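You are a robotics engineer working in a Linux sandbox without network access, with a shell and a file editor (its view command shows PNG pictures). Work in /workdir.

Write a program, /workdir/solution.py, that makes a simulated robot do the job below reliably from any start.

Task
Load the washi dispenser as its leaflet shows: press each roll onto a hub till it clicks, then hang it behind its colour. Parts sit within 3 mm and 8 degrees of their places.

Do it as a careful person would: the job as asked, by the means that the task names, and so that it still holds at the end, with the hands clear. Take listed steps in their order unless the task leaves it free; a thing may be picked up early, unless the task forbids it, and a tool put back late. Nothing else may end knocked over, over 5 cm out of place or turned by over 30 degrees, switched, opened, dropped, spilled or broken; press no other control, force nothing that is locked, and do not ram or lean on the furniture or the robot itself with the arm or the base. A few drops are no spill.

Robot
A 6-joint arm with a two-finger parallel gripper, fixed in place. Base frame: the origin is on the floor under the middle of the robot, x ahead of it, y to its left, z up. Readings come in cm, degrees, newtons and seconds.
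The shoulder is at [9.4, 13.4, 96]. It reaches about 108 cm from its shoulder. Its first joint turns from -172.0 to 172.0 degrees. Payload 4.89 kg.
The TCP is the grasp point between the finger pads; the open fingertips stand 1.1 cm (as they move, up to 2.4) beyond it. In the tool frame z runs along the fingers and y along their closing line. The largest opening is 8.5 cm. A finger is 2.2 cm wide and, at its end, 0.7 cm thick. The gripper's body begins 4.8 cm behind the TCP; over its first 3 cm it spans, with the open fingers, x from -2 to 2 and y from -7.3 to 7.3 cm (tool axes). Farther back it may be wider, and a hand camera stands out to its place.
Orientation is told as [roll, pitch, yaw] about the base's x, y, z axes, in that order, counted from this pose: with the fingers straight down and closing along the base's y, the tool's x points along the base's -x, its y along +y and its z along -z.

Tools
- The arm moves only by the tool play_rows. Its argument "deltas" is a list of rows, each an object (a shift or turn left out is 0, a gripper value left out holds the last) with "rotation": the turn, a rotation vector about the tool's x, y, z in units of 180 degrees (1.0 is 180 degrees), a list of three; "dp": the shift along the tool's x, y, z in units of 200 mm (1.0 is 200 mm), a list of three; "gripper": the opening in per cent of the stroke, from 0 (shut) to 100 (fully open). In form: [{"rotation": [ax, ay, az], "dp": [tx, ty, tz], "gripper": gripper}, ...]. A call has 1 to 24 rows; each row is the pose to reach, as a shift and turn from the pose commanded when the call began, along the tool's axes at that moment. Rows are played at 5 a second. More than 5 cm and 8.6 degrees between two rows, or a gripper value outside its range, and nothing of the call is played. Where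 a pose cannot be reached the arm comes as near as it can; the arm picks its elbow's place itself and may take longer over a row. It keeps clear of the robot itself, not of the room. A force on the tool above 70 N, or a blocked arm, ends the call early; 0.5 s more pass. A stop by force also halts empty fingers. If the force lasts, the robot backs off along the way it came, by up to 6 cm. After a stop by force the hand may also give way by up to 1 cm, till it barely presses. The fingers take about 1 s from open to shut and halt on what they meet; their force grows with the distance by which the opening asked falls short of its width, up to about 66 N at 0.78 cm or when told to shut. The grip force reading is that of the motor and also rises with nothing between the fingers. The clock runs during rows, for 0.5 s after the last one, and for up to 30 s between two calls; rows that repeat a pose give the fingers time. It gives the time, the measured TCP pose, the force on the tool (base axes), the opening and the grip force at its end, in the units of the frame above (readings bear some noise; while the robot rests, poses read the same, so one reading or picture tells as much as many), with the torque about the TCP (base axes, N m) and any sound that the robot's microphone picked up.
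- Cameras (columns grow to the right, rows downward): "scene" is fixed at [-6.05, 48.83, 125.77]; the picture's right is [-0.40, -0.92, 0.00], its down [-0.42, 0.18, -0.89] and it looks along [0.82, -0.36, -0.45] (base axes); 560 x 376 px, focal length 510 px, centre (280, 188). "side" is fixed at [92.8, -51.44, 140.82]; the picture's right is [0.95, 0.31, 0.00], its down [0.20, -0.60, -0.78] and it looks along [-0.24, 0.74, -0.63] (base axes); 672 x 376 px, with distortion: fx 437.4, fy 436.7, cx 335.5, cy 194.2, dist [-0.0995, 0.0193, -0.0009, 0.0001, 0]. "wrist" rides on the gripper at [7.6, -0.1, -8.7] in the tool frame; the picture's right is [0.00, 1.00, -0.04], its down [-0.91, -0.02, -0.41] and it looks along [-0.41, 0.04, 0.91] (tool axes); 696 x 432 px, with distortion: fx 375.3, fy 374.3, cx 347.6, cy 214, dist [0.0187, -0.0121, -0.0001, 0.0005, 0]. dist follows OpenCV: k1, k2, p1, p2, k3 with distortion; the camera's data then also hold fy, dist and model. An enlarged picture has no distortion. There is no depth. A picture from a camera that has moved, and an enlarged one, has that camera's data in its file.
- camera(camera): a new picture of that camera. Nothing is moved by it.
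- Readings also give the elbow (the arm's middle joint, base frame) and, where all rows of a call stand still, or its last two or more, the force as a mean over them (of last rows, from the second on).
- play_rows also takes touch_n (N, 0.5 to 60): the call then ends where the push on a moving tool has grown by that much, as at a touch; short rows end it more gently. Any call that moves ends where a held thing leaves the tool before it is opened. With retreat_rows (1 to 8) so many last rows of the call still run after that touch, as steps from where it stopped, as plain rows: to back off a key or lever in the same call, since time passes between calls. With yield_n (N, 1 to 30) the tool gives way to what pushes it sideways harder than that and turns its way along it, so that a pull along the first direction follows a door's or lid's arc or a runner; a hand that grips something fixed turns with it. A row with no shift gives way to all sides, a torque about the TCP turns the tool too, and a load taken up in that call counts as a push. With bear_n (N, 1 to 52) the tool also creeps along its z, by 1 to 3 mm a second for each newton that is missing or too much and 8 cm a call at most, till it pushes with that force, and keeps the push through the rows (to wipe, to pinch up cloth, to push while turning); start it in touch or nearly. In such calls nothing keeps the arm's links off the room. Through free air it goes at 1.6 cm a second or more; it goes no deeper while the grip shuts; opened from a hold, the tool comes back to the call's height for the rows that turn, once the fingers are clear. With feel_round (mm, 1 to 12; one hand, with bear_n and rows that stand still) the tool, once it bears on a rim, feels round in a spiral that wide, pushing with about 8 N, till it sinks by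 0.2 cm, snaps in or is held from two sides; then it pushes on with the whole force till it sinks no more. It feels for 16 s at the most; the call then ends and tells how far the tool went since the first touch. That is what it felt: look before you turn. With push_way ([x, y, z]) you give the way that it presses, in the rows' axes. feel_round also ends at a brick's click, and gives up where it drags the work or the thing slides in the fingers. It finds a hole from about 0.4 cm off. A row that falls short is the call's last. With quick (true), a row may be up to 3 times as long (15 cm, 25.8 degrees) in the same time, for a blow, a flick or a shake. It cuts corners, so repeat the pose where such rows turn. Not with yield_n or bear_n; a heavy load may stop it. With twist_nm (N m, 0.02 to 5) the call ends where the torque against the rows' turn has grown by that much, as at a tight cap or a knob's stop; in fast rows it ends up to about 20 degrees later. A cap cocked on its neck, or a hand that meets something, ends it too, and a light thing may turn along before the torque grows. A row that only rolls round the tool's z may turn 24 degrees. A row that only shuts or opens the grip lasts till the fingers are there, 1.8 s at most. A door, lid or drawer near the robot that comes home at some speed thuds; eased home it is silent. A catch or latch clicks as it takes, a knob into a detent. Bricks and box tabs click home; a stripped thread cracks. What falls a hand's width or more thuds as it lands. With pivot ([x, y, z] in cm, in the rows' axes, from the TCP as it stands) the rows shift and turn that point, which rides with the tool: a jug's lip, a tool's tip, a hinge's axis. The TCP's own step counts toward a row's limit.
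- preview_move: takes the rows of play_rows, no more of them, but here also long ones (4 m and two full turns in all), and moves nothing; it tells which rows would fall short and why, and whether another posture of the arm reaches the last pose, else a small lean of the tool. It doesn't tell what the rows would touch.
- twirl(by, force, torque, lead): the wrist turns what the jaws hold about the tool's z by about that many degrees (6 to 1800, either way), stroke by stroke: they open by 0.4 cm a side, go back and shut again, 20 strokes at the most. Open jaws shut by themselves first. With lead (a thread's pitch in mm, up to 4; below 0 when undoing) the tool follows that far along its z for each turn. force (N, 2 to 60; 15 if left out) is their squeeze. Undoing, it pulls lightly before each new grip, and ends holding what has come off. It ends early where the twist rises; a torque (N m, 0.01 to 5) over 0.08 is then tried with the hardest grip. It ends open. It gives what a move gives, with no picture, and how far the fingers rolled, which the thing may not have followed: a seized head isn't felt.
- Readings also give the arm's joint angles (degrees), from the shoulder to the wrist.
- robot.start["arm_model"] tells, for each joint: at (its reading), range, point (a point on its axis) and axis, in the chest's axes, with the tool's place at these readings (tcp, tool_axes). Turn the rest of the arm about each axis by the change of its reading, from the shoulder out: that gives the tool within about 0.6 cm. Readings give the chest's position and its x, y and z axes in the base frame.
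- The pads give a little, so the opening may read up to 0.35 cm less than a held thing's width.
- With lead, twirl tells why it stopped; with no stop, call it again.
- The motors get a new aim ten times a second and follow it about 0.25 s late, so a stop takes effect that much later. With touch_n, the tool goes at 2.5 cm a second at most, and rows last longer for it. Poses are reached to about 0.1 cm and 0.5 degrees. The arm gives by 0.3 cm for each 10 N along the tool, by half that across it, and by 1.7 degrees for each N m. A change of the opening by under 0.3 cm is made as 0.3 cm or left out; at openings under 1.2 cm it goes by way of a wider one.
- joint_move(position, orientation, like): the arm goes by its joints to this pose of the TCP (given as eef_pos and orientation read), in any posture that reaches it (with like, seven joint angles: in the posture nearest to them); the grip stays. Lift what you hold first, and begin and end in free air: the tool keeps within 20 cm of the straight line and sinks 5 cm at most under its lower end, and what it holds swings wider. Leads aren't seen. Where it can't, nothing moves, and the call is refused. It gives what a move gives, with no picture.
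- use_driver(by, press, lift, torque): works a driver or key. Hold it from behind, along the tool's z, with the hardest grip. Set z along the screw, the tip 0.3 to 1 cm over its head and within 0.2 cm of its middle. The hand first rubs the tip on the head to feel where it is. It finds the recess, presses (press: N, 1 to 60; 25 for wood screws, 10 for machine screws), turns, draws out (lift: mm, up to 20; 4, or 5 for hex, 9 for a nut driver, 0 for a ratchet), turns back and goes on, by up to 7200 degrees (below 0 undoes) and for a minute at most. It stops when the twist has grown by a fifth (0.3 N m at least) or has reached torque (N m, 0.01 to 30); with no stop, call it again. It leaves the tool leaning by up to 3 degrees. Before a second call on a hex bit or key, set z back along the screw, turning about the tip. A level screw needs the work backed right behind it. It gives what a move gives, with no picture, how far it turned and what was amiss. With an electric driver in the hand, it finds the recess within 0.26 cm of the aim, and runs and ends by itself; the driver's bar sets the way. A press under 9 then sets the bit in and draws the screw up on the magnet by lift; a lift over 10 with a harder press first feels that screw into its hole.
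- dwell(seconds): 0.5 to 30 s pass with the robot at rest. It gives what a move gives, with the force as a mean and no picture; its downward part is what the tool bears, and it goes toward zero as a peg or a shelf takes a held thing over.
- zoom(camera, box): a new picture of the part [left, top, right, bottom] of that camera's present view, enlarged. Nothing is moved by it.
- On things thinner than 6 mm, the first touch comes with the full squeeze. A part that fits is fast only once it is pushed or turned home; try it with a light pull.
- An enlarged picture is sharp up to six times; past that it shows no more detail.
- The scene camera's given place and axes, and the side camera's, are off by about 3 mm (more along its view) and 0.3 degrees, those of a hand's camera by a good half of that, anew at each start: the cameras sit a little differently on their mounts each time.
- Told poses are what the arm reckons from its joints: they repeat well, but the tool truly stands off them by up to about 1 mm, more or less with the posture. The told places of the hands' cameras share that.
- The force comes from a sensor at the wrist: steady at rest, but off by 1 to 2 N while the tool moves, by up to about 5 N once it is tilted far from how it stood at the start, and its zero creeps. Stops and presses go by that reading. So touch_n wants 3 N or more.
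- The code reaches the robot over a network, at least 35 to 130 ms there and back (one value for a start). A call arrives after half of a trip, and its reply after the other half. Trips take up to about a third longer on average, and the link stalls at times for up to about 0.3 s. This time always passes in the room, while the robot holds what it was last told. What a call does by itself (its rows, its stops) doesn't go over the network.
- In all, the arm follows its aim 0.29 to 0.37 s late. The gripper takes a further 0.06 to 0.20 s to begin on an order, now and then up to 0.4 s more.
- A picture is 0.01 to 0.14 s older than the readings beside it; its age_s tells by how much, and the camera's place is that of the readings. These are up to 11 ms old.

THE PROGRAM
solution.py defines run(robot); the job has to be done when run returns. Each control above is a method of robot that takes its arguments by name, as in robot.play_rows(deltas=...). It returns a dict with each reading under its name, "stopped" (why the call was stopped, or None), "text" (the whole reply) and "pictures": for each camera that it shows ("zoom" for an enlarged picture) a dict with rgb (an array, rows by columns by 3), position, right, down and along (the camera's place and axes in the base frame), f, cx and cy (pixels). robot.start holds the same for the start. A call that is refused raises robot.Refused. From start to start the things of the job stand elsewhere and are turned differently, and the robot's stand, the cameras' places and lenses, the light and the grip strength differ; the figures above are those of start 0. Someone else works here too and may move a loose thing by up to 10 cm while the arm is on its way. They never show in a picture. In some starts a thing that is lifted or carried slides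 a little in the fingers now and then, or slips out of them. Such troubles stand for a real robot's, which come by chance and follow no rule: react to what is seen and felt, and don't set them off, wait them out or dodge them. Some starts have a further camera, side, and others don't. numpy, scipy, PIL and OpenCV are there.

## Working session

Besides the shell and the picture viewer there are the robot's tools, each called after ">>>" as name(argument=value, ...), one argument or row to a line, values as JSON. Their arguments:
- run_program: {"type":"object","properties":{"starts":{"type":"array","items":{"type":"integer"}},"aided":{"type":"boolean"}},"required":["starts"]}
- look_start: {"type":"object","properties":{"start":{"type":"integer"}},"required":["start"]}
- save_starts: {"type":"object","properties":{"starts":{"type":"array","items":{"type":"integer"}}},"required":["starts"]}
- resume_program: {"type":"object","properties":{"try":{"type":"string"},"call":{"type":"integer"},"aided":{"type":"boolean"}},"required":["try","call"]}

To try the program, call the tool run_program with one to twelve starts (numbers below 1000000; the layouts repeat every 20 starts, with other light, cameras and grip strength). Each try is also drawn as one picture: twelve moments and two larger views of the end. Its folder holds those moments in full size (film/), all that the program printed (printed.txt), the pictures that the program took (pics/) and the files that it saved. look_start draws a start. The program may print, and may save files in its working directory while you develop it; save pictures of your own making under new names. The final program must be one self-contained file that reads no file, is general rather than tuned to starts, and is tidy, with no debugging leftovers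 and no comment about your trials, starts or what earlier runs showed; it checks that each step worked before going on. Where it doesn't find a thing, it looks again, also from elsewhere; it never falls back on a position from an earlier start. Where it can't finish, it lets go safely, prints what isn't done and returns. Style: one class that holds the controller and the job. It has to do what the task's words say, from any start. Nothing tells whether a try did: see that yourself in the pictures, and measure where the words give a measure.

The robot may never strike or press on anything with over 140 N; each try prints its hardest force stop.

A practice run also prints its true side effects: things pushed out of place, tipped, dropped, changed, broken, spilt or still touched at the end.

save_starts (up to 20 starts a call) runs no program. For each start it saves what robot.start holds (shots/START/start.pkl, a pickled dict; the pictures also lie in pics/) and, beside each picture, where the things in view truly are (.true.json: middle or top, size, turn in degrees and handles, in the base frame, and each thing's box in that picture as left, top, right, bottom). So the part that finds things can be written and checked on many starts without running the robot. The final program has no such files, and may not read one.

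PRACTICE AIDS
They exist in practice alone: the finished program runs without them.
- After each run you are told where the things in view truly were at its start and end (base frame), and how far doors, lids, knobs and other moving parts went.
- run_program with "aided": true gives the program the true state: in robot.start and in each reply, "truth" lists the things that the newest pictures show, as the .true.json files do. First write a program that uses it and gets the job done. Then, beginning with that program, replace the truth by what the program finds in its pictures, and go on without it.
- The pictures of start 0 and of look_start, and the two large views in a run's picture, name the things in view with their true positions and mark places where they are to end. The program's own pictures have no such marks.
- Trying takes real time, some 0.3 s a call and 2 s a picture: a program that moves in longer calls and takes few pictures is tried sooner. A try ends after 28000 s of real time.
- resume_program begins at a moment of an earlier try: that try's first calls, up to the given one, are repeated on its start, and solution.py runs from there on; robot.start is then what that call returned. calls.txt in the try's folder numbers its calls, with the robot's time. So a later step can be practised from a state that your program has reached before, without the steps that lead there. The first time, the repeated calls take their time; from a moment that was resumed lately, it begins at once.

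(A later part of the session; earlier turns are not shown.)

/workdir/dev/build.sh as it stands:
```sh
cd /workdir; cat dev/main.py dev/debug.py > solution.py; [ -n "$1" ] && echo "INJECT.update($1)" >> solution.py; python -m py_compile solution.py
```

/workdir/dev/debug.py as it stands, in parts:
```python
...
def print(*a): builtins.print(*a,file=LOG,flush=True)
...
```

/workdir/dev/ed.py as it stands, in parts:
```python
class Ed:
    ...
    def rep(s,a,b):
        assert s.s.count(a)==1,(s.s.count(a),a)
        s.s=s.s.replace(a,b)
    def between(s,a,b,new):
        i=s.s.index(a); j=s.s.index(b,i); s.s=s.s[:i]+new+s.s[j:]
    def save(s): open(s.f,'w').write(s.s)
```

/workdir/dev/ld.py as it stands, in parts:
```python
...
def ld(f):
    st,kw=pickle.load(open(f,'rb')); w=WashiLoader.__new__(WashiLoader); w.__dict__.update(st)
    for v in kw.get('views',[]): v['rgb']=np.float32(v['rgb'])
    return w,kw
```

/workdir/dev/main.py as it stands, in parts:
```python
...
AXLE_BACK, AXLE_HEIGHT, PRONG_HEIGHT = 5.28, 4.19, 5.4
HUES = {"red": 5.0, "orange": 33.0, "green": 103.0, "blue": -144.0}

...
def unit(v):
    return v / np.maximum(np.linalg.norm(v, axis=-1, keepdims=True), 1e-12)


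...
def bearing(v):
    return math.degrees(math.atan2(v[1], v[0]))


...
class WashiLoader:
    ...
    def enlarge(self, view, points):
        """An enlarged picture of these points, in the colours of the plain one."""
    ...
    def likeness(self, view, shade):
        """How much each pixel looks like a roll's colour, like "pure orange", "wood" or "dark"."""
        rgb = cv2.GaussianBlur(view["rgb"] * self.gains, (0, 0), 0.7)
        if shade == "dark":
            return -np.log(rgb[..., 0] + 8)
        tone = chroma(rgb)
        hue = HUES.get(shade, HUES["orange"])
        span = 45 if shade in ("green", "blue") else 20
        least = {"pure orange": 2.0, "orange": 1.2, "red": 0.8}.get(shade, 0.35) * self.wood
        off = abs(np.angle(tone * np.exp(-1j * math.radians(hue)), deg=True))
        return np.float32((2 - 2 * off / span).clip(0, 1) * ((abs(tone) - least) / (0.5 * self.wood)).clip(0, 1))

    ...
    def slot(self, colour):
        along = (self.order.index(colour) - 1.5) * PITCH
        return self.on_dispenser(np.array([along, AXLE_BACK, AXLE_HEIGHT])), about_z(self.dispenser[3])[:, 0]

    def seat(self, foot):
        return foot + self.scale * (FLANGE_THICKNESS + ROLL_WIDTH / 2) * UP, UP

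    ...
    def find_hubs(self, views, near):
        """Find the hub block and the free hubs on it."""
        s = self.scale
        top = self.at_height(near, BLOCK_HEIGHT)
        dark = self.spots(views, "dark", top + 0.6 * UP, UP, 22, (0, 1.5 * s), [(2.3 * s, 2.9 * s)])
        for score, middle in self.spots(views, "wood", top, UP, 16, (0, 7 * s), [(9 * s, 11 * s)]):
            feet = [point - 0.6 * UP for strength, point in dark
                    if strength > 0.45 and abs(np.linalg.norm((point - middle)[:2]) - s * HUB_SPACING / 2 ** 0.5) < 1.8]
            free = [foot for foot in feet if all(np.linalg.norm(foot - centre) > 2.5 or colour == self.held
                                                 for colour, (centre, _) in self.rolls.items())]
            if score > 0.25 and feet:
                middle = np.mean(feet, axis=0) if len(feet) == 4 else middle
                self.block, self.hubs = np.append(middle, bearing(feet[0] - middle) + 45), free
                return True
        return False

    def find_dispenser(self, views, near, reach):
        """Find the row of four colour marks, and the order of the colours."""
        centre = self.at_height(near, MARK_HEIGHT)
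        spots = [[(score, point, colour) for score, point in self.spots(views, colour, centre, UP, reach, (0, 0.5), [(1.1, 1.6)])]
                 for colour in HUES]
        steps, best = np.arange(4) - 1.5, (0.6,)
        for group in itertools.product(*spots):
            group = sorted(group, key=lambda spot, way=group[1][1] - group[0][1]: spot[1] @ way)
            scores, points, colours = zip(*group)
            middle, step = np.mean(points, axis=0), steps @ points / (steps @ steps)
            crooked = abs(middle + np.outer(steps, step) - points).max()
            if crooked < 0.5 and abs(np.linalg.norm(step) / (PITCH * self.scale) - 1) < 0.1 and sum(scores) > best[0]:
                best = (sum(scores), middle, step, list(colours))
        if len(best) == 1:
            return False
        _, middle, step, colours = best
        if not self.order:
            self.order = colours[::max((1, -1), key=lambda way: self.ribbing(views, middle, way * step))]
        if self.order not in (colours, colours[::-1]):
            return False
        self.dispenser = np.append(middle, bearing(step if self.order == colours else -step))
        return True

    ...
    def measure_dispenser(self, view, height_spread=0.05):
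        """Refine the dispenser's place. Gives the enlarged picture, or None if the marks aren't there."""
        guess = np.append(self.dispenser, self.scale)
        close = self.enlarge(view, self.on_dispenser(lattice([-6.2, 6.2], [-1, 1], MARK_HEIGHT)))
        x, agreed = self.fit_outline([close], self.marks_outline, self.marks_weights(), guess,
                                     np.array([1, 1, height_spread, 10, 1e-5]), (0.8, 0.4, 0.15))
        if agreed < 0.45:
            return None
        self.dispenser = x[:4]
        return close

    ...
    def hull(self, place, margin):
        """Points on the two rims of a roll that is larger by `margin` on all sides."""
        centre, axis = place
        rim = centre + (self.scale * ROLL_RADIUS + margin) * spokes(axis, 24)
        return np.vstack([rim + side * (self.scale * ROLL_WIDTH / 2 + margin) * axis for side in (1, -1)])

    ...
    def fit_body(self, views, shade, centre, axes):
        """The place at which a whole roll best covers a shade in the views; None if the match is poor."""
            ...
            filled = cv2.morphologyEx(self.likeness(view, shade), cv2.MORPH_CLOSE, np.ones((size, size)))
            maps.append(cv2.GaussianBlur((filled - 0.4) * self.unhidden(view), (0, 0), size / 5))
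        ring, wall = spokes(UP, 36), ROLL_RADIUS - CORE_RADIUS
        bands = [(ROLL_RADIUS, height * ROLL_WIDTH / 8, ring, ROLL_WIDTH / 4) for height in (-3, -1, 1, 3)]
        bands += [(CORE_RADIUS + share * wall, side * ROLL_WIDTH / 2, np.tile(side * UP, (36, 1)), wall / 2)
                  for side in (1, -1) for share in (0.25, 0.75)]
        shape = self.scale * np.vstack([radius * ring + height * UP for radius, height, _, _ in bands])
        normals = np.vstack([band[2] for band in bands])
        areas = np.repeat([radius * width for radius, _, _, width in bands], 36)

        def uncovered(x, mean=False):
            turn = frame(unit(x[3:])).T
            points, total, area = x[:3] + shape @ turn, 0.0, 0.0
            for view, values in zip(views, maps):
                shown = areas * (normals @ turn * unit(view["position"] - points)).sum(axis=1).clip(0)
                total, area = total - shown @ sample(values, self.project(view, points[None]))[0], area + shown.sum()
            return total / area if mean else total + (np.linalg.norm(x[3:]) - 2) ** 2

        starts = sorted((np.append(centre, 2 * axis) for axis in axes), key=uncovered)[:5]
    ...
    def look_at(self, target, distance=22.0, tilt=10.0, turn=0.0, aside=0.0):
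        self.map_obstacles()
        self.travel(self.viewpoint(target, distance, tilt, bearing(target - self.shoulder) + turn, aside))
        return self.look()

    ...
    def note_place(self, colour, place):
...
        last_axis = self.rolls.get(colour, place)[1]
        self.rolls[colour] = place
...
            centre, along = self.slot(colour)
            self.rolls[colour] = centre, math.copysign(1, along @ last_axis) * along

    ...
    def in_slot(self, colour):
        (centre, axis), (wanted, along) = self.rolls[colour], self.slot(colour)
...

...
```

```bash
cd /workdir && sed -n 900,1351p dev/main.py
```

```text
        self.dispenser, self.scale, self.lens_error = x[:4], x[4], x[5:]
        self.table = x[2] - self.scale * MARK_HEIGHT
        return True

    def inspect_roll(self, colour, near):
        """Look at a spot from three sides, and find how the roll lies there; None if it doesn't."""
        views = [self.enlarge(self.look_at(near, 22, 32, turn), near + 3.4 * CORNERS) for turn in (-120, 0, 120)]
        axes = [UP, *spokes(UP, 24)[:12], *unit(UP + 0.6 * spokes(UP, 8))]
        place = next(filter(None, (self.fit_body(views, shade, near, axes) for shade in shades(colour))), None)
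        if place is None:
            return None
        centre, axis = place
        slants = np.array([unit(view["position"] - centre) @ axis for view in views])
        frontal = np.argmax(abs(slants))
        side = np.sign(slants[frontal])
        facing = [views[i] for i in np.argsort(-side * slants) if side * slants[i] > 0.4 or i == frontal]
        flanged = colour in self.on_hub and not self.shows_dome(views[frontal], place)
        place = centre, (-side if flanged else side) * axis
        return self.measure_roll(facing, colour, [place], loose=True) or place

    def note_place(self, colour, place):
        """Keep where a roll was seen. In its slot, the notches tell its place better than the pictures do."""
        last_axis = self.rolls.get(colour, place)[1]
        self.rolls[colour] = place
        if colour in self.on_hub and self.in_slot(colour):
            centre, along = self.slot(colour)
            self.rolls[colour] = centre, math.copysign(1, along @ last_axis) * along

    def search_roll(self, colour):
        """Find a roll again: round its last place first, then over the whole table."""
        last = self.rolls.get(colour, [self.dispenser[:3]])[0]
        self.grip(8.5)
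        for reach in (20, 60):
            if reach == 20:
                views = [self.look_at(last, 36, 5, turn, aside) for turn, aside in ((0, -9), (0, 9), (90, 0))]
            else:
                headings = bearing(last - self.shoulder) + np.arange(-45, 46, 15)
                views = self.scan(headings, 40, 15) + self.scan(headings, 60, 25)
            blobs = [spot for shade, height in itertools.product(shades(colour), (1.2, 2.6, 4.2, 6.0)) for spot in
                     self.spots(views, shade, self.at_height(last, height), UP, reach, (0, 2.3), [(3.3, 4.0)])]
            tried = []
            for _, point in sorted(blobs, key=lambda spot: np.linalg.norm(spot[1] - last) / (5 * reach) - spot[0]):
                if len(tried) < 3 and all(np.linalg.norm((point - other)[:2]) > 4 for other in tried):
                    tried.append(point)
                    place = self.inspect_roll(colour, point)
                    if place is not None:
                        self.note_place(colour, place)
                        self.lost.discard(colour)
                        return
        raise RuntimeError("the roll is nowhere to be seen")

    def search_kit(self):
        """Find the hubs and the dispenser again."""
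        views = [self.look_at(self.block[:3], 40, 5, turn) for turn in (-60, 60)]
        self.find_hubs(views, self.block)
        views = [self.look_at(self.dispenser[:3], 40, 5, turn) for turn in (60, -60)]
        if self.find_dispenser(views, self.dispenser, 20):
            across = (self.dispenser[3] - bearing(self.dispenser[:3] - self.shoulder)) % 180 - 90
            self.measure_dispenser(self.look_at(self.dispenser[:3], 24, 5, across))

    def check_hung(self, colours):
        """Look over the dispenser from its front and its back; rolls that aren't in their slots count as lost."""
        middle = np.mean([self.slot(colour)[0] for colour in colours], axis=0)
        across = (self.dispenser[3] - bearing(middle - self.shoulder)) % 180 - 90
        views = [self.look_at(middle, 22, tilt, across) for tilt in (-15, 30)]
        if self.find_dispenser(views, self.dispenser, 15):
            self.measure_dispenser(views[-1])
        for colour in colours:
            centre, axis = self.slot(colour)
            place = self.fit_body(views, colour, centre, [axis])
            self.note_place(colour, place or self.rolls[colour])
            if place is None or not self.in_slot(colour):
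                self.lost.add(colour)

    # ------------------------------------------------------------------ planning grasps

    def jaws(self):
        """The opening with which a roll is approached and left."""
        return 2 * ROLL_RADIUS * self.scale + 1.1

    def way_out(self, axes):
        return axes @ (3.5 * axes[2, 0], 0, 3.5 * axes[2, 2] - 4.5)

    def merit(self, pose):
        """How good a pose is for taking or leaving a roll: room first, then a short way there."""
        position, axes = pose
        least = 1.5
        for offset in [np.zeros(3), 4 * UP, *np.outer([0.2, 0.5, 1], self.way_out(axes)), 9 * UP]:
            least = min(least, self.room(position + offset, axes, self.jaws()))
            if least < 0:
                return least
        return least - abs(self.joints_of(*pose) - np.take(self.reply["joint angles"], self.joint_numbers)).max() / 1500

    def lowest_corner(self, position, axes):
        """The height of the fingertips' lowest corner, when they hold a roll."""
        radius = ROLL_RADIUS * self.scale
        return position[2] + fingertip(2 * radius) * axes[2, 2] - abs(axes[2, :2]) @ (PAD_HALF_WIDTH, radius + 0.7)

    def grasp_pose(self, place, spin, lean):
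        """The pads on the roll's rim, the fingers leaning off its axis with the camera on the upper side."""
        centre, axis = place
        axes = frame(-axis) @ about_z(spin) @ about_y(lean)
        position = centre - (fingertip(2 * ROLL_RADIUS * self.scale) - 1.3) * axes[:, 2]
        on_block = abs((centre - self.block[:3]) @ about_z(self.block[3]))[:2].max() < BLOCK_SIDE / 2 * self.scale
        lack = max(0, (self.block[2] if on_block else self.table) + 0.2 - self.lowest_corner(position, axes))
        return position + min(lack / max(axis[2], 0.1), 1.15) * axis, axes

    def placing_pose(self, in_hand, place, spin):
        (centre, axis), across = in_hand, np.array([0.0, 1.0, 0.0])
        across = unit(across - axis[1] * axis)
        axes = frame(place[1]) @ about_z(spin) @ np.array([np.cross(across, axis), across, axis])
        return place[0] - axes @ centre, axes

    def plan_placing(self, in_hand, place):
        """The best turn about the roll's axis for leaving it at a place, with its merit."""
        if place[1][2] > 0.7:
            options = [(spin, 0) for spin in range(0, 360, 10)]
        else:
            options = [(half + off, abs(off) / 25) for half in (0, 180) for off in (0, -8, 8, -16, 16)]
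        return max((self.merit(self.placing_pose(in_hand, place, spin)) - cost, spin) for spin, cost in options)

    def plan_grasp(self, place, goal, sided):
        """The best grasp that also lets the roll be left at `goal`, with its merit and the roll's axis.

        A roll that isn't `sided` may be left either way round.
        """
        best = (-math.inf, None, None)
        for side, lean in itertools.product((1, -1), (0, 10, 20, 30, 40, 50, 55, 60, 65, 70, 80, 90)):
            if side * place[1][2] < -0.5:
                continue
            poses = [self.grasp_pose((place[0], side * place[1]), spin, lean) for spin in range(0, 360, 10)]
            merits = [self.merit(pose) - abs(pose[1][2, 1]) for pose in poses]
            (position, axes), cost = poses[np.argmax(merits)], lean / 100 * goal[1][2]
            if max(merits) - cost > best[0]:
                axis = place[1] if sided else side * place[1]
                leaving, _ = self.plan_placing(((place[0] - position) @ axes, axis @ axes), goal)
                if min(max(merits), leaving) - cost > best[0] and min(max(merits), leaving) > 0.2:
                    best = (min(max(merits), leaving) - cost, (position, axes), axis)
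        return best

    def best_hub(self):
        """The free hub that leaves most room for taking a roll off it from the side."""
        if not self.hubs:
            raise RuntimeError("no free hub")
        return max(self.hubs, key=lambda foot: sum(max(0, self.merit(self.grasp_pose(self.seat(foot), spin, 65)))
                                                   for spin in range(0, 360, 10)))

    def plan_pick(self, colour):
        """The grasp for a roll's next move, and the roll's axis for that move.

        Where the hand can't hang it as the leaflet shows, it hangs it the other way round first:
        from there it can be taken from above and turned.
        """
        if colour in self.on_hub:
            centre, axis = self.slot(colour)
            goals = [((centre, axis), 0)] + [((centre, -axis), 0.55)] * (not self.in_slot(colour))
        else:
            goals = [(self.seat(self.best_hub()), 0)]
        plans = [(self.plan_grasp(self.rolls[colour], goal, colour in self.on_hub), cost) for goal, cost in goals]
        (_, pose, axis), _ = max(plans, key=lambda plan: plan[0][0] - plan[1])
        if pose is None:
            raise RuntimeError("no free grasp")
        return pose, axis

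    # ------------------------------------------------------------------ handling rolls

    def sight_roll(self, colour):
        """From just over a roll, refine its place. Tells whether it was made out."""
        centre, axis = self.rolls[colour]
        close = self.enlarge(self.look(), self.hull((centre, axis), 1.2))
        if self.in_slot(colour):
            place, across = self.fit_body([close], colour, centre, [axis]), self.aim[1][:, 1]
            place = place and (centre + across * ((place[0] - centre) @ across), axis)
        else:
            place = self.measure_roll([close], colour, [(centre, axis)], loose=False)
        self.rolls[colour] = place or (centre, axis)
        return place is not None

    def pick(self, colour, just_seen):
        """Take a roll by its rim and lift it."""
        self.map_obstacles(without=colour)
        centre = self.rolls[colour][0]
        (position, axes), axis = self.plan_pick(colour)
        self.rolls[colour] = centre, axis
        self.map_obstacles()
        self.opening = self.jaws()
        self.travel((position + self.way_out(axes), axes))
        if not self.sight_roll(colour) and not just_seen:
            raise RuntimeError("the roll isn't where it was")
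        position = position + self.rolls[colour][0] - centre
        self.settle_at((position + 0.8 * self.way_out(axes), axes))
        try:
            self.close_on(colour, (position, axes))
        except RuntimeError:
            self.let_go()
            raise
        (position, axes), (centre, axis) = self.measured_pose(), self.rolls[colour]
        self.held, self.in_hand = colour, ((centre - position) @ axes * (1, 0, 1), unit(axis @ axes * (1, 0, 1)))
        self.fallen.discard(colour)
        self.shift(4 * UP, step=0.6, rest=0)
        if self.is_loose(colour) and axis[2] > 0.9:
            self.on_hub.discard(colour)
            raise RuntimeError("the hub didn't come with the roll")

    def close_on(self, colour, pose):
        """Feel the way to a grasp, and shut the fingers gently."""
        if self.follow([pose], step=0.4, touch_n=6):
            raise RuntimeError("the fingers met something")
        diameter = 2 * ROLL_RADIUS * self.scale
        if colour in self.on_hub:
            self.aim = self.measured_pose()
            self.settle_at(pose)
            for gap in (0.35, 0.0):
                self.grip(diameter + gap)
        self.grip(0)
        if abs(self.reply["width"] - diameter) > 0.35:
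            raise RuntimeError("the fingers didn't close on the roll")
        if self.is_loose(colour):
            raise RuntimeError("the roll sprang loose on its hub")

    def lower(self, place, spin, height):
        """Lower the held roll straight down. Gives how far above the place it came to rest."""
        position, axes = self.placing_pose(self.in_hand, place, spin)
        self.settle_at((position + height * UP, axes))
        for force in (4, 7, 10, 13):
            self.shift(-(height + 0.45) * UP, step=0.25, touch_n=force)
            height = self.aim[0][2] - position[2]
            if height < 0.3:
                break
        return height

    def ease_into_notches(self, place, spin):
        """Lower the held roll till its pins lie deep in the notches. Tells whether they got there.

        A knock can spring the hub from the roll, so the flange is kept off its upright on the way in,
        and the last part goes in small steps that give way to whatever the hub brushes.
        """
        (position, axes), domeward = self.placing_pose(self.in_hand, place, spin), place[1]
        self.settle_at((position + 4.0 * UP + 0.1 * domeward, axes))
        if self.follow([(position + 2.5 * UP + 0.1 * domeward, axes)], step=0.12, touch_n=3.5):
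            return False
        unloaded, height = np.array(self.reply["wrist_force"]), 1.9
        for _ in range(14):
            self.aim = self.measured_pose()
            self.play([(position + height * UP, axes)] * 4)
            push = self.reply["wrist_force"] - unloaded
            brushed = np.linalg.norm(push) > 1.2
            if height < (0.8 if brushed else 0.3) or push[2] > 4:
                break
            if brushed:
                position = position + 0.06 * unit(push) * (1, 1, 0)
            height -= 0.05 if brushed else 0.28
        return height < 0.8

    def let_go(self):
        self.held = None
        self.grip(self.jaws())
        self.shift(self.way_out(self.aim[1]), step=1.0, rest=0)

    def put_back(self):
        """Set the held roll down where it was taken up."""
        centre, axis = self.rolls[self.held]
        self.map_obstacles()
        _, spin = self.plan_placing(self.in_hand, (centre + UP, axis))
        self.travel(self.placing_pose(self.in_hand, (centre + 6 * UP, axis), spin))
        self.lower((centre, axis), spin, 4.5)
        self.let_go()

    def push_home(self, force):
        """Push down, harder step by step up to about this force, until the hub clicks."""
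        start, axes = self.aim
        for _ in range(round(force / 5)):
            if self.clicked[self.in_work] or self.reply["wrist_force"][2] > force - 5:
                break
            self.play([(self.aim[0] - 6 * axes @ (GIVE * axes[2]), axes)])
        self.follow([(start, axes)], step=0.6, rest=0)

    def note_click(self, colour):
        if self.clicked[colour]:
            self.on_hub.add(colour)
            self.hubs = [foot for foot in self.hubs if foot is not self.hub_under(colour)]

    def hub_under(self, colour):
        """The foot of the free hub that a roll has been put over, if any."""
        return next((foot for foot in self.hubs if np.linalg.norm((self.rolls[colour][0] - foot)[:2]) < 0.6), None)

    def press(self, colour):
        """Put the held roll over a hub and press it home."""
        self.map_obstacles()
        foot = self.best_hub()
        _, spin = self.plan_placing(self.in_hand, self.seat(foot + UP))
        position, axes = self.placing_pose(self.in_hand, self.seat(foot + UP), spin)
        self.travel((position - 11 * axes[:, 2], axes))
        view = self.look()
        self.measure_held(view)
        exact = self.measure_hub(self.enlarge(view, self.hull(self.seat(foot), 1.2)), foot)
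        if exact is None:
            raise RuntimeError("the hub isn't where it was")
        foot[:] = exact
        if self.lower(self.seat(foot), spin, 3.0) > 1.3:
            self.shift(3 * UP, step=1.0)
            raise RuntimeError("the roll didn't go over the hub")
        position, axes = self.placing_pose(self.in_hand, self.seat(foot), spin)
        if self.lowest_corner(position, axes) > foot[2]:
            self.push_home(36)
        self.rolls[colour] = self.seat(foot)
        self.let_go()
        self.note_click(colour)

    def press_with_fingertips(self, colour):
        """Press home a roll that lies over its hub."""
        self.map_obstacles(without=colour)
        self.opening = 2 * CORE_RADIUS * self.scale
        on_face = np.array([0, 0, fingertip(self.opening) + ROLL_WIDTH / 2 * self.scale]), -UP
        seat = self.rolls[colour] if colour in self.on_hub else self.seat(self.hub_under(colour))
        position, axes = self.placing_pose(on_face, seat, self.plan_placing(on_face, seat)[1])
        self.travel((position + 4 * UP, axes))
        self.settle_at((position + 2.5 * UP, axes))
        if not self.shift(-3 * UP, step=0.25, touch_n=5):
            raise RuntimeError("the roll isn't on its hub")
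        self.push_home(60)
        self.shift(5 * UP, step=1.5)
        self.rolls[colour] = seat
        self.note_click(colour)
        if colour not in self.on_hub:
            self.pick(colour, just_seen=True)

    def pinch_home(self, colour):
        """Click a hanging roll back onto its hub, by pinching it against the flange above the uprights."""
        (centre, axis), s = self.rolls[colour], self.scale
        self.map_obstacles()
        self.opening = s * (ROLL_WIDTH + FLANGE_THICKNESS) + 0.55
        height = fingertip(self.opening) + s * (PRONG_HEIGHT - AXLE_HEIGHT) + 0.2
        position = centre - s * FLANGE_THICKNESS / 2 * axis + height * UP
        axes = max((about_z(bearing(axis) + turn) @ FINGERS_DOWN for turn in (-90, 90)),
                   key=lambda option: self.merit((position + 3 * UP, option)))
        self.travel((position + 5 * UP, axes))
        self.settle_at((position + 1.6 * UP, axes))
        self.follow([(position, axes)], step=0.1, touch_n=4)
        self.grip(s * (ROLL_WIDTH + FLANGE_THICKNESS) - 0.3)
        self.grip(s * (ROLL_WIDTH + FLANGE_THICKNESS) + 0.55)
        self.shift(5 * UP, step=0.8)
        if not self.clicked[colour]:
            raise RuntimeError("the roll is loose on its hub")
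        self.check_hung([colour])

    def hang(self, colour):
        """Hang the held roll behind its colour."""
        self.map_obstacles()
        centre, axis = self.slot(colour)
        side = 1 if self.plan_placing(self.in_hand, (centre, axis))[0] > 0.4 else -1
        merit, spin = self.plan_placing(self.in_hand, (centre, side * axis))
        if merit < 0.1:
            self.put_back()
            raise RuntimeError("no room to hang the roll as it is held")
        self.travel(self.placing_pose(self.in_hand, (centre + 6.5 * UP, side * axis), spin))
        view = self.look()
        self.measure_held(view)
        if self.measure_dispenser(view) is None:
            raise RuntimeError("the dispenser isn't where it was")
        centre, axis = self.slot(colour)
        place = centre, side * axis
        if self.merit(self.placing_pose(self.in_hand, place, spin)) < 0.1:
            raise RuntimeError("the roll has turned in the fingers")
        if not self.ease_into_notches(place, spin):
            self.shift(5 * UP, step=0.8)
            raise RuntimeError("the hub didn't go into its notches")
        self.rolls[colour] = place
        self.let_go()
        self.check_hung([colour])

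    # ------------------------------------------------------------------ the job

    def in_slot(self, colour):
        (centre, axis), (wanted, along) = self.rolls[colour], self.slot(colour)
        return np.linalg.norm(centre - wanted) < 0.55 and abs(axis @ along) > math.cos(math.radians(8))

    def is_loose(self, colour):
        return colour in self.on_hub and not self.clicked[colour]

    def is_done(self, colour):
        return (self.clicked[colour] and colour not in self.lost | self.fallen | {self.held}
                and self.in_slot(colour) and self.rolls[colour][1] @ self.slot(colour)[1] > 0)

    def advance(self, colour):
        """Take the next step with a roll, from wherever it is."""
        just_seen = colour in self.lost
        if just_seen:
            self.search_roll(colour)
        if self.is_done(colour):
            return
        if self.held and self.is_loose(colour):
            self.put_back()
        elif self.held:
            (self.hang if colour in self.on_hub else self.press)(colour)
        elif self.is_loose(colour) and self.in_slot(colour):
            self.pinch_home(colour)
        elif self.is_loose(colour) and self.rolls[colour][1][2] < 0.99:
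            raise RuntimeError("the roll has come off its hub")
        elif self.is_loose(colour) or (colour not in self.on_hub and self.hub_under(colour) is not None):
            self.press_with_fingertips(colour)
        else:
            self.pick(colour, just_seen)

    def load(self, colour):
        """Work on a roll till it hangs, or till the same trouble keeps coming back."""
        self.in_work, troubles, failed = colour, [], False
        for _ in range(24):
            if self.is_done(colour) or (troubles and troubles.count(troubles[-1]) > 3):
                break
            try:
                if failed and self.held:
                    self.search_kit()
                failed = False
                self.advance(colour)
            except (RuntimeError, self.robot.Refused) as trouble:
                print(f"{colour}: {trouble}")
                troubles.append(str(trouble))
                failed = True
                if not self.held:
                    self.lost.add(colour)
        if self.held:
            self.put_back()

    def withdraw(self):
        """Leave the hand empty and clear of the work."""
        if self.held:
            self.shift((self.table - self.aim[0][2]) * UP, step=0.5, touch_n=5)
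            self.let_go()
        if self.room(self.aim[0] + 8 * UP, self.aim[1], self.reply["width"]) > 0:
            self.shift(8 * UP)

    def run(self):
        try:
            self.survey()
            for _ in range(2):
                if not all(map(self.is_done, self.order)):
                    for colour in self.order:
                        self.load(colour)
                    self.check_hung(self.order)
        except (RuntimeError, self.robot.Refused) as trouble:
            print(f"stopping: {trouble}")
        try:
            self.withdraw()
        except (RuntimeError, self.robot.Refused) as trouble:
            print(f"the hand could not be withdrawn: {trouble}")
        left = [colour for colour in HUES if not self.is_done(colour)]
        print(f"not done: the rolls {', '.join(left)} are not hung" if left else "all four rolls are hung")


def run(robot):
    WashiLoader(robot).run()
```

```bash
cd /workdir && cat dev/debug.py dev/rep.py dev/ed.py dev/ld.py dev/v1.py dev/v2.py
```

```text
# ---- development harness
import pickle, time, traceback, builtins
LOG=open('log.txt','w')
def print(*a): builtins.print(*a,file=LOG,flush=True)
def r2(v): return np.round(np.asarray(v,float),2).tolist()
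class Spy:
    def __init__(s, robot):
        s.r=robot; s.start=robot.start; s.Refused=robot.Refused; s.truth={}; s.n=0; s.note(robot.start)
    def note(s, rep):
        for t in rep.get('truth') or []:
            s.truth[t['name']]=t
    def __getattr__(s, name):
        def f(**kw):
            rep=getattr(s.r,name)(**kw); s.n+=1; s.note(rep)
            if name=='preview_move':
                if 'fall short' in rep['text'] or 'heard' in rep['text']: print('   #%d PREVIEW'%s.n,rep['text'][:200])
                return rep
            odd=[l for l in rep['text'].splitlines() if l.startswith('heard') or 'reach' in l]
            if odd or rep['stopped']: print('   #%d t%.0f'%(s.n,rep['t']),odd,(rep['stopped'] or '').replace('the force on the tool changed by as much as was asked','TOUCH')[:(24 if 'by as much' in (rep['stopped'] or '') else 200)],'F',rep.get('wrist_force'),'w',rep.get('width'))
            return rep
        return f
class Dev(WashiLoader):
    k=0
    def dump(self,name,**kw):
        self.k+=1; st={k:v for k,v in self.__dict__.items() if k not in('robot','reply','obstacles','clutter')}
        for key in ('views',):
            if key in kw: kw[key]=[dict(v,rgb=np.float16(v['rgb'])) for v in kw[key]]
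        pickle.dump((st,kw),open('d%02d_%s.pkl'%(self.k,name),'wb')); return 'd%02d'%self.k
    def tr(self,n): return self.robot.truth.get(n,{}).get('centre')
    def fit_outline(self,views,*a,**k):
        x,ag=super().fit_outline(views,*a,**k); self.ag=round(float(ag),2)
        if len(x)==11: self.dump('calib',views=views,truth=self.robot.truth)
        return x,ag
    def calibrate(self):
        ok=super().calibrate(); D=self.robot.truth.get('washi dispenser')
        print('calib',ok,self.ag,'disp',r2(self.dispenser),'s %.4f'%self.scale,'table %.2f'%self.table,'lens',r2(self.lens_error),'true',D and (D['foot_top_z'],D['size'],D['yaw']))
        return ok
    def fit_face(self,*a):
        p,ag=super().fit_face(*a); self.best=max(self.best,round(float(ag),2)); return p,ag
    def measure_roll(self,views,colour,guesses,loose):
        d=self.dump('roll',views=views,colour=colour,guesses=guesses,loose=loose); self.best=0; place=guesses[0]
        p=super().measure_roll(views,colour,guesses,loose)
        print(' ',d,'roll',colour,'loose' if loose else '',self.best,p and (r2(p[0]),'d',r2(p[0]-place[0]),'%.1f'%angle_between(p[1],place[1])),'true',self.tr(colour+' washi roll'))
        return p
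    def measure_hub(self,view,foot):
        d=self.dump('hub',views=[view],foot=foot)
        p=super().measure_hub(view,foot); print(' ',d,'hub',self.ag,p is not None and (r2(p),r2(p-foot))); return p
    def measure_dispenser(self,view,*a):
        b=self.dispenser.copy(); c=super().measure_dispenser(view,*a)
        d=self.dump('disp',views=[c or view],before=b)
        print(' ',d,'disp',self.ag,r2(self.dispenser-b)); return c
    def lower(self,place,*a):
        try: return super().lower(place,*a)
        finally: self.held and print('  lowered: off',r2(self.held_place()[0]-place[0]),'F',self.reply['wrist_force'])
    def ease_into_notches(self,place,spin):
        self.trace=[]; self.tp=place
        try: return super().ease_into_notches(place,spin)
        finally: print('  eased',' '.join(self.trace[-9:])); self.tp=None
    tp=None
    def play(self,poses,**k):
        r=super().play(poses,**k)
        if self.tp and self.held:
            A=np.array([self.tp[1],np.cross(UP,self.tp[1]),UP]); self.trace.append('%.2f(%.1f,%.1f,%.1f)'%((self.held_place()[0]-self.tp[0])[2],*(A@self.reply['wrist_force'])))
        return r
    def fit_body(self,views,colour,centre,axes):
        d=self.dump('body',views=views,colour=colour,centre=centre,axes=axes); p=super().fit_body(views,colour,centre,axes)
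        t=self.robot.truth.get(colour.split()[-1]+' washi roll',{})
        print(' ',d,'body',colour,r2(self.cover),p and (r2(p),'d',r2(p[0]-centre),'%.1f'%angle_between(p[1],axes[0])),'true',t.get('centre'),t.get('tilt')); return p
    def shows_dome(self,*a):
        r=super().shows_dome(*a); print('  dome %.2f'%self.ratio); return r
    def pick(self,c,*a,**k):
        print('PICK',c,'#%d t%.0f'%(self.robot.n,self.reply['t'])); g=super().pick(c,*a,**k); print('  in hand',r2(self.in_hand),'w',self.reply['width']); return g
INJECT={}
class Inj(Dev):
    def __init__(self,robot):
        super().__init__(robot); self.rng=np.random.default_rng(int(abs(sum(robot.start['eef_pos']))*100)+INJECT.get('seed',0)); self.did=set()
    def travel(self,goal):
        key=(self.held,self.held in self.on_hub)
        if self.held and key in INJECT.get('drop',()) and key not in self.did:
            self.did.add(key); poses=self.route(goal); n=self.rng.integers(1,len(poses)+1)
            self.follow(poses[:n]); h,self.held=self.held,None; print('INJECT drop',key,n,len(poses),r2(self.held_place()),'#%d'%self.robot.n)
            self.grip(5.6); self.held=h; self.grip(0)
        super().travel(goal)
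    def ease_into_notches(self,place,spin):
        if self.held in INJECT.get('pop',()) and self.held not in self.did:
            self.did.add(self.held); print('INJECT pop'); ok=super().ease_into_notches(place,spin); home=self.aim
            for k in (0.2,0.3,0.4):
                if self.clicked[self.held]: self.play([(home[0]+k*place[1]-(0.7+k)*UP,home[1])]*2)
                if self.clicked[self.held]: self.play([home]*2)
            return ok
        return super().ease_into_notches(place,spin)
    def push_home(self,force):
        if self.held in INJECT.get('nopush',()): print('INJECT nopush'); return
        super().push_home(force)
def run(robot):
    try: Inj(Spy(robot)).run()
    except Exception: print(traceback.format_exc()[-700:])
import sys,glob,re
lim=int(sys.argv[2]) if len(sys.argv)>2 else 8
for f in sorted(glob.glob(f'runs/{sys.argv[1]}*/log.txt')):
    L=open(f).read().splitlines(); ts=re.findall(r' t(\d+)','\n'.join(L))
    print('==',f[5:-8],L[-1][:60] if L else '','t',ts[-1:],[l[:110] for l in L if l.startswith('calib') and not re.match(r'calib True (1.0|0.9)',l)] or ''); n=0
    for i,l in enumerate(L):
        m=re.search(r'(roll \w+ (loose)?|hub|disp) ([01](\.\d+)?)',l); sl=re.search(r"loose.*'d', \[(.*?)\], '(.*?)'",l)
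        odd=(m and float(m.group(3))<0.7) or (sl and (max(abs(float(v)) for v in sl.group(1).split(','))>0.3 or float(sl.group(2))>3))
        if odd or re.match(r'(red|orange|green|blue|stopping):|.*Error|INJECT',l) or 'thud' in l or 'pop' in l or 'reach' in l or 'PREVIEW' in l or re.match(r'  dome 1\.[3-9]',l):
            n+=1
            if n<=lim: print('  ',i,re.sub(r' +',' ',l.strip().replace("'",''))[:130])
class Ed:
    def __init__(s,f='dev/main.py'): s.f=f; s.s=open(f).read()
    def rep(s,a,b):
        assert s.s.count(a)==1,(s.s.count(a),a)
        s.s=s.s.replace(a,b)
    def between(s,a,b,new):
        i=s.s.index(a); j=s.s.index(b,i); s.s=s.s[:i]+new+s.s[j:]
    def save(s): open(s.f,'w').write(s.s)
import sys,glob,pickle,time; sys.path.insert(0,'dev')
import main
from main import *
np.set_printoptions(suppress=True,linewidth=200)
def ld(f):
    st,kw=pickle.load(open(f,'rb')); w=WashiLoader.__new__(WashiLoader); w.__dict__.update(st)
    for v in kw.get('views',[]): v['rgb']=np.float32(v['rgb'])
    return w,kw
from ld import *
rows=[]
for a in sys.argv[1:]:
    f,i=a.split(':'); w,k=ld(glob.glob('runs/'+f+'*')[0]); v=k['views'][int(i)]
    rows.append(np.vstack([v['rgb'].clip(0,255),np.repeat(w.likeness(v,k['colour'])[...,None],3,2)*255]))
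print(w.wood,w.gains)
cv2.imwrite('dev/o.png',cv2.resize(np.uint8(np.hstack([r[:850] for r in rows]))[...,::-1],None,fx=0.45,fy=0.45,interpolation=cv2.INTER_AREA))
from ld import *
ims=[]
for f in sys.argv[1:]:
    w,k=ld(glob.glob('runs/'+f+'*')[0]); rec=[]
    te=w.trace_edges
    def spy(view,points,*a):
        r=te(view,points,*a); rec.append((view,points,r)); return r
    w.trace_edges=spy
    fo=w.fit_outline
    def spy2(*a):
        x,ag=fo(*a); print(f,np.round(x,2),round(ag,2)); return x,ag
    w.fit_outline=spy2
    if 'foot' in k: w.measure_hub(k['views'][0],k['foot'])
    else: w.measure_roll(**k)
    v,pts,(found,n,good,seen)=rec[-len(k['views'])]
    px=w.project(v,pts); lo=np.int32(px.min(0)-25).clip(0); hi=np.int32(px.max(0)+25)
    im=np.uint8(v['rgb'].clip(0,255))[lo[1]:hi[1],lo[0]:hi[0]]; sc=420/max(im.shape[:2]); im=cv2.resize(im,None,fx=sc,fy=sc,interpolation=cv2.INTER_CUBIC)
    for p,q,g,s in zip(px,found,good,seen):
        cv2.circle(im,tuple(np.int32((p+.5-lo)*sc)),1,(255,0,255) if s else (0,0,255),-1)
        if s: cv2.circle(im,tuple(np.int32((q+.5-lo)*sc)),2,(255,255,0) if g else (255,0,0),1)
    o=np.zeros((420,420,3),np.uint8); o[:im.shape[0],:im.shape[1]]=im[:420,:420]; ims.append(o)
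while len(ims)%3 and len(ims)>3: ims.append(o*0)
cv2.imwrite('dev/o.png',np.vstack([np.hstack(ims[i:i+3]) for i in range(0,len(ims),3)])[...,::-1])
```

```bash
cd /workdir && cp dev/main.py dev/main_v2.py && cat > /tmp/e.py <<'EOF'
import sys; sys.path.insert(0,'dev')
from ed import Ed
e=Ed()
e.rep('''HUES = {"red": 5.0, "orange": 33.0,''','''HUES = {"red": 4.0, "orange": 44.0,''')
e.rep('''span = 45 if shade in ("green", "blue") else 20''','''span = 45 if shade in ("green", "blue") else 29''')
e.rep('''    def seat(self, foot):
''','''    def move_dispenser(self, place):
        """Keep the dispenser's new place; the rolls in its slots ride along."""
        riders = [colour for colour in self.on_hub if self.in_slot(colour)]
        self.dispenser = place
        for colour in riders:
            self.note_place(colour, self.slot(colour))

    def seat(self, foot):
''')
e.rep('''        self.dispenser = np.append(middle, bearing(step if self.order == colours else -step))
''','''        self.move_dispenser(np.append(middle, bearing(step if self.order == colours else -step)))
''')
e.rep('''        self.dispenser = x[:4]
        return close''','''        self.move_dispenser(x[:4])
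        return close''')
e.rep('''            free = [foot for foot in feet if all(np.linalg.norm(foot - centre) > 2.5 or colour == self.held
                                                 for colour, (centre, _) in self.rolls.items())]
''','''            taken = [self.rolls[colour][0] for colour in self.on_hub - {self.held}]
            free = [foot for foot in feet if all(np.linalg.norm(foot - centre) > 2.5 for centre in taken)]
''')
e.rep('''            return total / area if mean else total + (np.linalg.norm(x[3:]) - 2) ** 2
''','''            strain = (np.linalg.norm(x[3:]) - 2) ** 2 + 50 * ((x[:3] - centre) @ blind) ** 2
            return total / area if mean else total + strain
''')
e.rep('''        areas = np.repeat([radius * width for radius, _, _, width in bands], 36)
''','''        areas = np.repeat([radius * width for radius, _, _, width in bands], 36)
        blind = (len(views) == 1) * unit(views[0]["position"] - centre)  # a single view tells no depth
''')
e.between('''        middle = np.mean([self.slot(colour)[0] for colour in colours], axis=0)
''','''            self.note_place(colour, place or self.rolls[colour])''','''        for _ in range(2):
            slots = np.vstack([self.hull(self.slot(colour), 1.2) for colour in colours])
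            middle, before, views, closes = slots.mean(axis=0), self.dispenser, [], []
            for tilt in (-15, 30):
                views.append(self.look_at(middle, 22, tilt, self.square_to_dispenser(middle)))
                closes.append(self.enlarge(views[-1], slots))
            if self.find_dispenser(views, before, 15):
                self.measure_dispenser(views[-1])
            if np.linalg.norm((self.dispenser - before)[:2]) < 0.8:
                break
        for colour in colours:
            centre, axis = self.slot(colour)
            place = self.fit_body(closes, colour, centre, [axis])
''')
e.rep('''            across = (self.dispenser[3] - bearing(self.dispenser[:3] - self.shoulder)) % 180 - 90
            self.measure_dispenser(self.look_at(self.dispenser[:3], 24, 5, across))
''','''            marks = self.dispenser[:3]
            self.measure_dispenser(self.look_at(marks, 24, 5, self.square_to_dispenser(marks)))
''')
e.rep('''    def search_kit(self):
''','''    def square_to_dispenser(self, target):
        """The turn with which a look at this point has the row of slots across the picture."""
        return (self.dispenser[3] - bearing(target - self.shoulder)) % 180 - 90

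    def search_kit(self):
''')
e.save()
EOF
python /tmp/e.py; cat dev/t10.py; ls runs | tail -40; du -sh runs; df -h /workdir | tail -1
```

```text
from ld import *
seen=set()
for r in sorted(glob.glob('runs/0*')):
    n=r.split('start')[-1]; F=sorted(glob.glob(r+'/d*_disp.pkl'))
    if n in seen or int(r[5:8])<int(sys.argv[1]) or len(F)<5: continue
    seen.add(n); T=[]
    for f in F[:7]:
        w,k=ld(f); pts=w.on_dispenser(lattice((np.arange(4)-1.5)*PITCH,0,MARK_HEIGHT))[None]; v=k['views'][0]
        T.append(chroma(sample(cv2.GaussianBlur(v['rgb']*w.gains,(0,0),2),w.project(v,pts)))[0])
    R={}
    for f in sorted(glob.glob(r+'/d*_body.pkl')):
        w,k=ld(f); c=k['colour']
        if len(k['views'])!=2 or c in R: continue
        ce,ax=w.slot(c); sp=spokes(ax,60); sp=sp[sp[:,2]>0.75]; pts=np.vstack([ce+w.scale*2.35*sp+t*ax for t in np.linspace(-.4,.4,9)])[None]
        R[c]=np.mean([chroma(sample(v['rgb']*w.gains,w.project(v,pts))).mean() for v in k['views']])
    t=np.mean(T,0); q=np.array(list(R.values())); print(n,np.round(np.angle(t,deg=True)),np.round(abs(t),2),'wood %.2f'%w.wood,np.round(np.angle(q,deg=True)),np.round(abs(q),2))
011_start14
011_start3
011_start4
011_start5
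011_start7
012_start4
013_start11
013_start14
013_start3
013_start4
013_start5
013_start7
014_start5
015_start5
016_start25
017_start11
017_start14
017_start3
017_start4
017_start5
017_start7
018_start11
019_start0
019_start1
019_start11
019_start4
020_start1
020_start10
020_start8
020_start9
021_start11
022_start12
022_start13
022_start15
022_start16
022_start17
022_start18
022_start19
022_start31
023_start15
5.5G	runs
/dev/vda        252G  7.1G   75G   9% /
```

```bash
cd /workdir && cat > /tmp/e.py <<'EOF'
import sys; sys.path.insert(0,'dev')
from ed import Ed
e=Ed()
e.rep('''                if failed and self.held:
''','''                if failed:
''')
e.save()
EOF
python /tmp/e.py; cat > dev/t11.py <<'EOF'
from ld import *
import collections
for r in sorted(glob.glob('runs/0*')):
    if int(r[5:8])<17: continue
    out=[]
    for f in sorted(glob.glob(r+'/d*_body.pkl')):
        w,k=ld(f)
        p=w.fit_body(k['views'],k['colour'],k['centre'],k['axes'])
        d=p and np.linalg.norm(p[0]-k['centre'])
        out.append('%s%d:%.2f/%.2f/%s'%(k['colour'][0],len(k['views']),*w.cover,'None' if p is None else '%.2f'%d))
    print(r[5:],' '.join(out),flush=True)
EOF
timeout 550 python dev/t11.py
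```

```text
017_start11 r2:0.58/-0.40/0.28 o3:0.42/-0.40/0.43 o2:0.37/-0.40/0.34 g2:0.54/-0.40/0.21 g2:0.54/-0.40/0.21 b2:0.56/-0.40/0.13 b2:0.55/-0.40/0.17 r2:0.52/-0.35/0.18 o2:0.33/-0.40/0.44 g2:0.54/-0.40/0.18 b2:0.50/-0.40/0.22
017_start14 r2:0.58/-0.39/0.00 o2:0.51/-0.39/0.20 g2:0.55/-0.39/0.12 g2:0.54/-0.39/0.07 b2:0.55/-0.39/0.03 b2:0.55/-0.39/0.05 r2:0.52/-0.38/0.07 o2:0.50/-0.39/0.28 g2:0.54/-0.39/0.09 b2:0.50/-0.39/0.24
017_start3 r2:0.56/-0.40/0.19 o2:0.50/-0.40/0.27 g2:0.54/-0.40/0.15 b2:0.55/-0.40/0.07 b2:0.56/-0.40/0.07 r2:0.52/-0.40/0.04 o2:0.48/-0.39/0.21 g2:0.52/-0.40/0.13 b2:0.49/-0.40/0.22
017_start4 
017_start5 r2:0.59/-0.40/0.06 o2:0.52/-0.40/0.21 g2:0.56/-0.40/0.07 b2:0.56/-0.40/0.10 r2:0.52/-0.39/0.05 o2:0.51/-0.40/0.22 g2:0.54/-0.40/0.11 b2:0.49/-0.40/0.26
017_start7 r2:0.57/-0.39/0.16 o2:0.38/-0.39/0.28 g2:0.53/-0.39/0.10 b3:0.43/-0.40/0.16 b2:0.52/-0.39/0.12 r2:0.52/-0.37/0.02 o2:0.31/-0.39/0.32 g2:0.53/-0.39/0.06 b2:0.49/-0.39/0.28
018_start11 
019_start0 r2:0.57/-0.40/0.14 o2:0.47/-0.40/0.38 g3:0.50/-0.40/0.46 g2:0.52/-0.40/0.19 b2:0.53/-0.40/0.11 r2:0.51/-0.39/0.09 o2:0.43/-0.40/0.43 g2:0.52/-0.40/0.16 b2:0.48/-0.40/0.20
019_start1 r2:0.57/-0.40/0.09 g2:0.55/-0.40/0.08 b2:0.55/-0.40/0.02 r2:0.52/-0.40/0.16 o2:-0.40/-0.37/None g2:0.55/-0.40/0.13 b2:0.50/-0.40/0.12 o3:0.55/-0.09/None o3:0.45/0.14/None o3:0.38/0.16/None o3:0.55/-0.08/None o3:0.47/0.15/None o3:0.49/0.31/None o3:0.55/-0.09/None o3:0.42/0.19/None o3:0.45/0.18/None o3:0.55/-0.08/None o3:0.46/0.17/None o3:0.47/0.29/None o3:0.55/-0.09/None o3:0.48/0.15/None o3:0.38/0.18/None o3:0.55/-0.09/None o3:0.47/0.17/None o3:0.49/0.31/None o3:0.55/-0.09/None o3:0.45/0.22/None o3:0.45/0.19/None o3:0.55/-0.09/None o3:0.46/0.17/None o3:0.46/0.26/None r2:0.52/-0.40/0.12 o2:-0.00/0.00/None g2:0.55/-0.40/0.10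 b2:0.49/-0.40/0.11
019_start11 r2:0.56/-0.40/0.15 o2:0.37/-0.40/0.32 g2:0.55/-0.40/0.12 g2:0.54/-0.40/0.17 b2:0.56/-0.40/0.06 b2:0.55/-0.40/0.12 r2:0.51/-0.37/0.09 o2:0.34/-0.40/0.43 g2:0.54/-0.40/0.08 b2:0.50/-0.40/0.18
019_start4 r2:0.57/-0.39/0.14 o2:0.49/-0.40/0.23 g2:0.57/-0.40/0.13 b2:0.56/-0.39/0.12 r2:0.53/-0.37/0.02 o2:0.48/-0.40/0.22 g2:0.55/-0.40/0.10 b2:0.50/-0.39/0.22
020_start1 r3:0.46/-0.39/1.63 o3:0.45/-0.40/0.39 o2:0.54/-0.39/0.26 g3:0.52/-0.40/1.10 g2:0.55/-0.40/0.12 b2:0.55/-0.40/0.06 r2:0.52/-0.39/0.06 o2:0.50/-0.39/0.30 g2:0.55/-0.40/0.08 b2:0.49/-0.40/0.14
020_start10 r3:0.41/-0.40/0.25 r2:0.56/-0.39/0.10 o3:0.54/-0.10/None p3:0.42/-0.40/0.14 o2:0.50/-0.39/0.32 g3:0.39/-0.40/0.26 g2:0.56/-0.39/0.09 b2:0.55/-0.39/0.05 r2:0.52/-0.38/0.12 o2:0.49/-0.39/0.34 g2:0.54/-0.39/0.11 b2:0.49/-0.39/0.19
020_start8 r3:0.54/-0.40/0.47 r3:0.47/-0.38/1.15 r3:0.47/-0.37/0.48 r3:0.47/-0.37/0.51 r3:0.47/-0.37/0.51 o3:0.53/-0.34/0.19 o3:0.53/-0.34/0.07 o3:0.53/-0.34/0.11 o3:0.53/-0.34/0.13 g3:0.44/-0.40/1.66 b2:0.53/-0.40/0.14 r2:0.46/-0.36/3.28 o2:-0.35/-0.40/None g2:0.52/-0.40/0.21 b2:0.50/-0.40/0.22 r3:0.47/-0.37/0.52 r3:0.47/-0.37/0.50 r3:0.47/-0.37/0.52 r3:0.47/-0.37/0.55 o3:0.53/-0.34/0.09 o3:0.53/-0.34/0.06 o3:0.53/-0.34/0.12 o3:0.53/-0.34/0.11 r2:0.46/-0.36/3.31 o2:-0.35/-0.38/None g2:0.52/-0.40/0.15 b2:0.50/-0.40/0.18
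020_start9 r3:0.49/-0.40/1.09 r2:0.58/-0.40/0.14 o3:0.43/-0.40/0.50 o3:0.52/-0.37/0.87 o3:0.49/-0.37/0.89 o2:0.48/-0.40/0.44 g3:0.48/-0.40/5.12 g2:0.53/-0.40/0.28 b2:0.55/-0.40/0.17 r2:0.51/-0.39/0.21 o2:0.45/-0.40/0.35 g2:0.52/-0.40/0.25 b2:0.49/-0.40/0.20
021_start11 r2:0.57/-0.40/0.25 r2:0.56/-0.40/0.20 o2:0.38/-0.40/0.35 o2:0.35/-0.40/0.27 g2:0.54/-0.40/0.13 b2:0.55/-0.40/0.07 b2:0.56/-0.40/0.07 r2:0.51/-0.38/0.16 o2:0.33/-0.40/0.32 g2:0.55/-0.40/0.16 b2:0.50/-0.40/0.19 g2:0.54/-0.40/0.19 g2:0.55/-0.40/0.16 r2:0.51/-0.38/0.14 o2:0.32/-0.40/0.26 g2:0.54/-0.40/0.12 b2:0.50/-0.40/0.19
022_start12 r2:0.55/-0.40/0.09 o2:0.54/-0.38/0.29 g2:0.55/-0.40/0.17 b2:0.55/-0.40/0.09 r2:0.51/-0.40/0.12 o2:0.52/-0.37/0.31 g2:0.55/-0.40/0.20 b2:0.50/-0.40/0.17
022_start13 r2:0.56/-0.39/0.06 o2:0.46/-0.40/0.42 g2:0.52/-0.40/0.17 b2:0.55/-0.39/0.04 r2:0.50/-0.39/0.16 o2:0.43/-0.40/0.45 g2:0.50/-0.39/0.11 b2:0.49/-0.39/0.17
022_start15 r3:0.54/-0.39/1.50 r3:0.54/-0.39/1.52 r3:0.54/-0.39/1.50 o2:0.49/-0.40/0.45 g2:0.54/-0.40/0.16 b2:0.56/-0.40/0.10 r2:-0.35/-0.38/None o2:0.43/-0.40/0.42 g2:0.55/-0.40/0.23 b2:0.49/-0.40/0.20 r3:0.54/-0.39/1.52 r2:0.57/-0.40/0.16 r2:0.52/-0.39/0.12 o2:0.43/-0.40/0.41 g2:0.55/-0.40/0.17 b2:0.49/-0.40/0.14
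022_start16 r2:0.56/-0.39/0.09 o2:0.53/-0.39/0.18 g2:0.55/-0.39/0.13 b2:0.56/-0.39/0.09 r2:0.52/-0.39/0.10 o2:0.53/-0.37/0.21 g2:0.55/-0.39/0.09 b2:0.50/-0.39/0.21
022_start17 r2:0.57/-0.39/0.04 o2:0.54/-0.39/0.18 g2:0.57/-0.39/0.12 b2:0.57/-0.39/0.08 r2:0.53/-0.38/0.15 o2:0.54/-0.39/0.20 g2:0.55/-0.39/0.04 b2:0.49/-0.39/0.19
022_start18 r2:0.56/-0.39/0.15 o2:0.55/-0.39/0.35 g2:0.55/-0.39/0.14 b2:0.56/-0.39/0.03 r2:0.52/-0.39/0.07 o2:0.51/-0.37/0.39 g2:0.55/-0.39/0.15 b2:0.49/-0.39/0.10
022_start19 r2:0.49/-0.39/0.07 r3:0.46/-0.40/0.25 o2:0.48/-0.39/0.33 g2:0.54/-0.39/0.17 b2:0.54/-0.39/0.07 r2:0.45/-0.39/0.09 o2:0.47/-0.38/0.33 g2:0.53/-0.39/0.20 b2:0.50/-0.39/0.19 r3:0.46/-0.38/0.17 r2:0.43/-0.39/0.07 o2:0.47/-0.37/0.38 g2:0.53/-0.39/0.17 b2:0.50/-0.39/0.21
022_start31 r2:0.56/-0.40/0.16 o2:0.34/-0.40/0.38 g2:0.54/-0.40/0.25 g1:0.38/-0.40/0.07 g3:0.43/-0.39/0.21 g1:0.38/-0.40/0.07 g2:0.53/-0.40/0.17 b2:0.55/-0.40/0.16 b1:0.37/-0.40/0.22 b3:0.43/-0.39/0.23 b1:0.36/-0.40/0.22 b2:0.55/-0.40/0.15 r2:0.51/-0.37/0.14 o2:0.31/-0.40/0.39 g2:0.52/-0.40/0.16 b2:0.50/-0.40/0.23
023_start15 
```

```bash
cd /workdir && sh dev/build.sh
```

```text
(no output)
```

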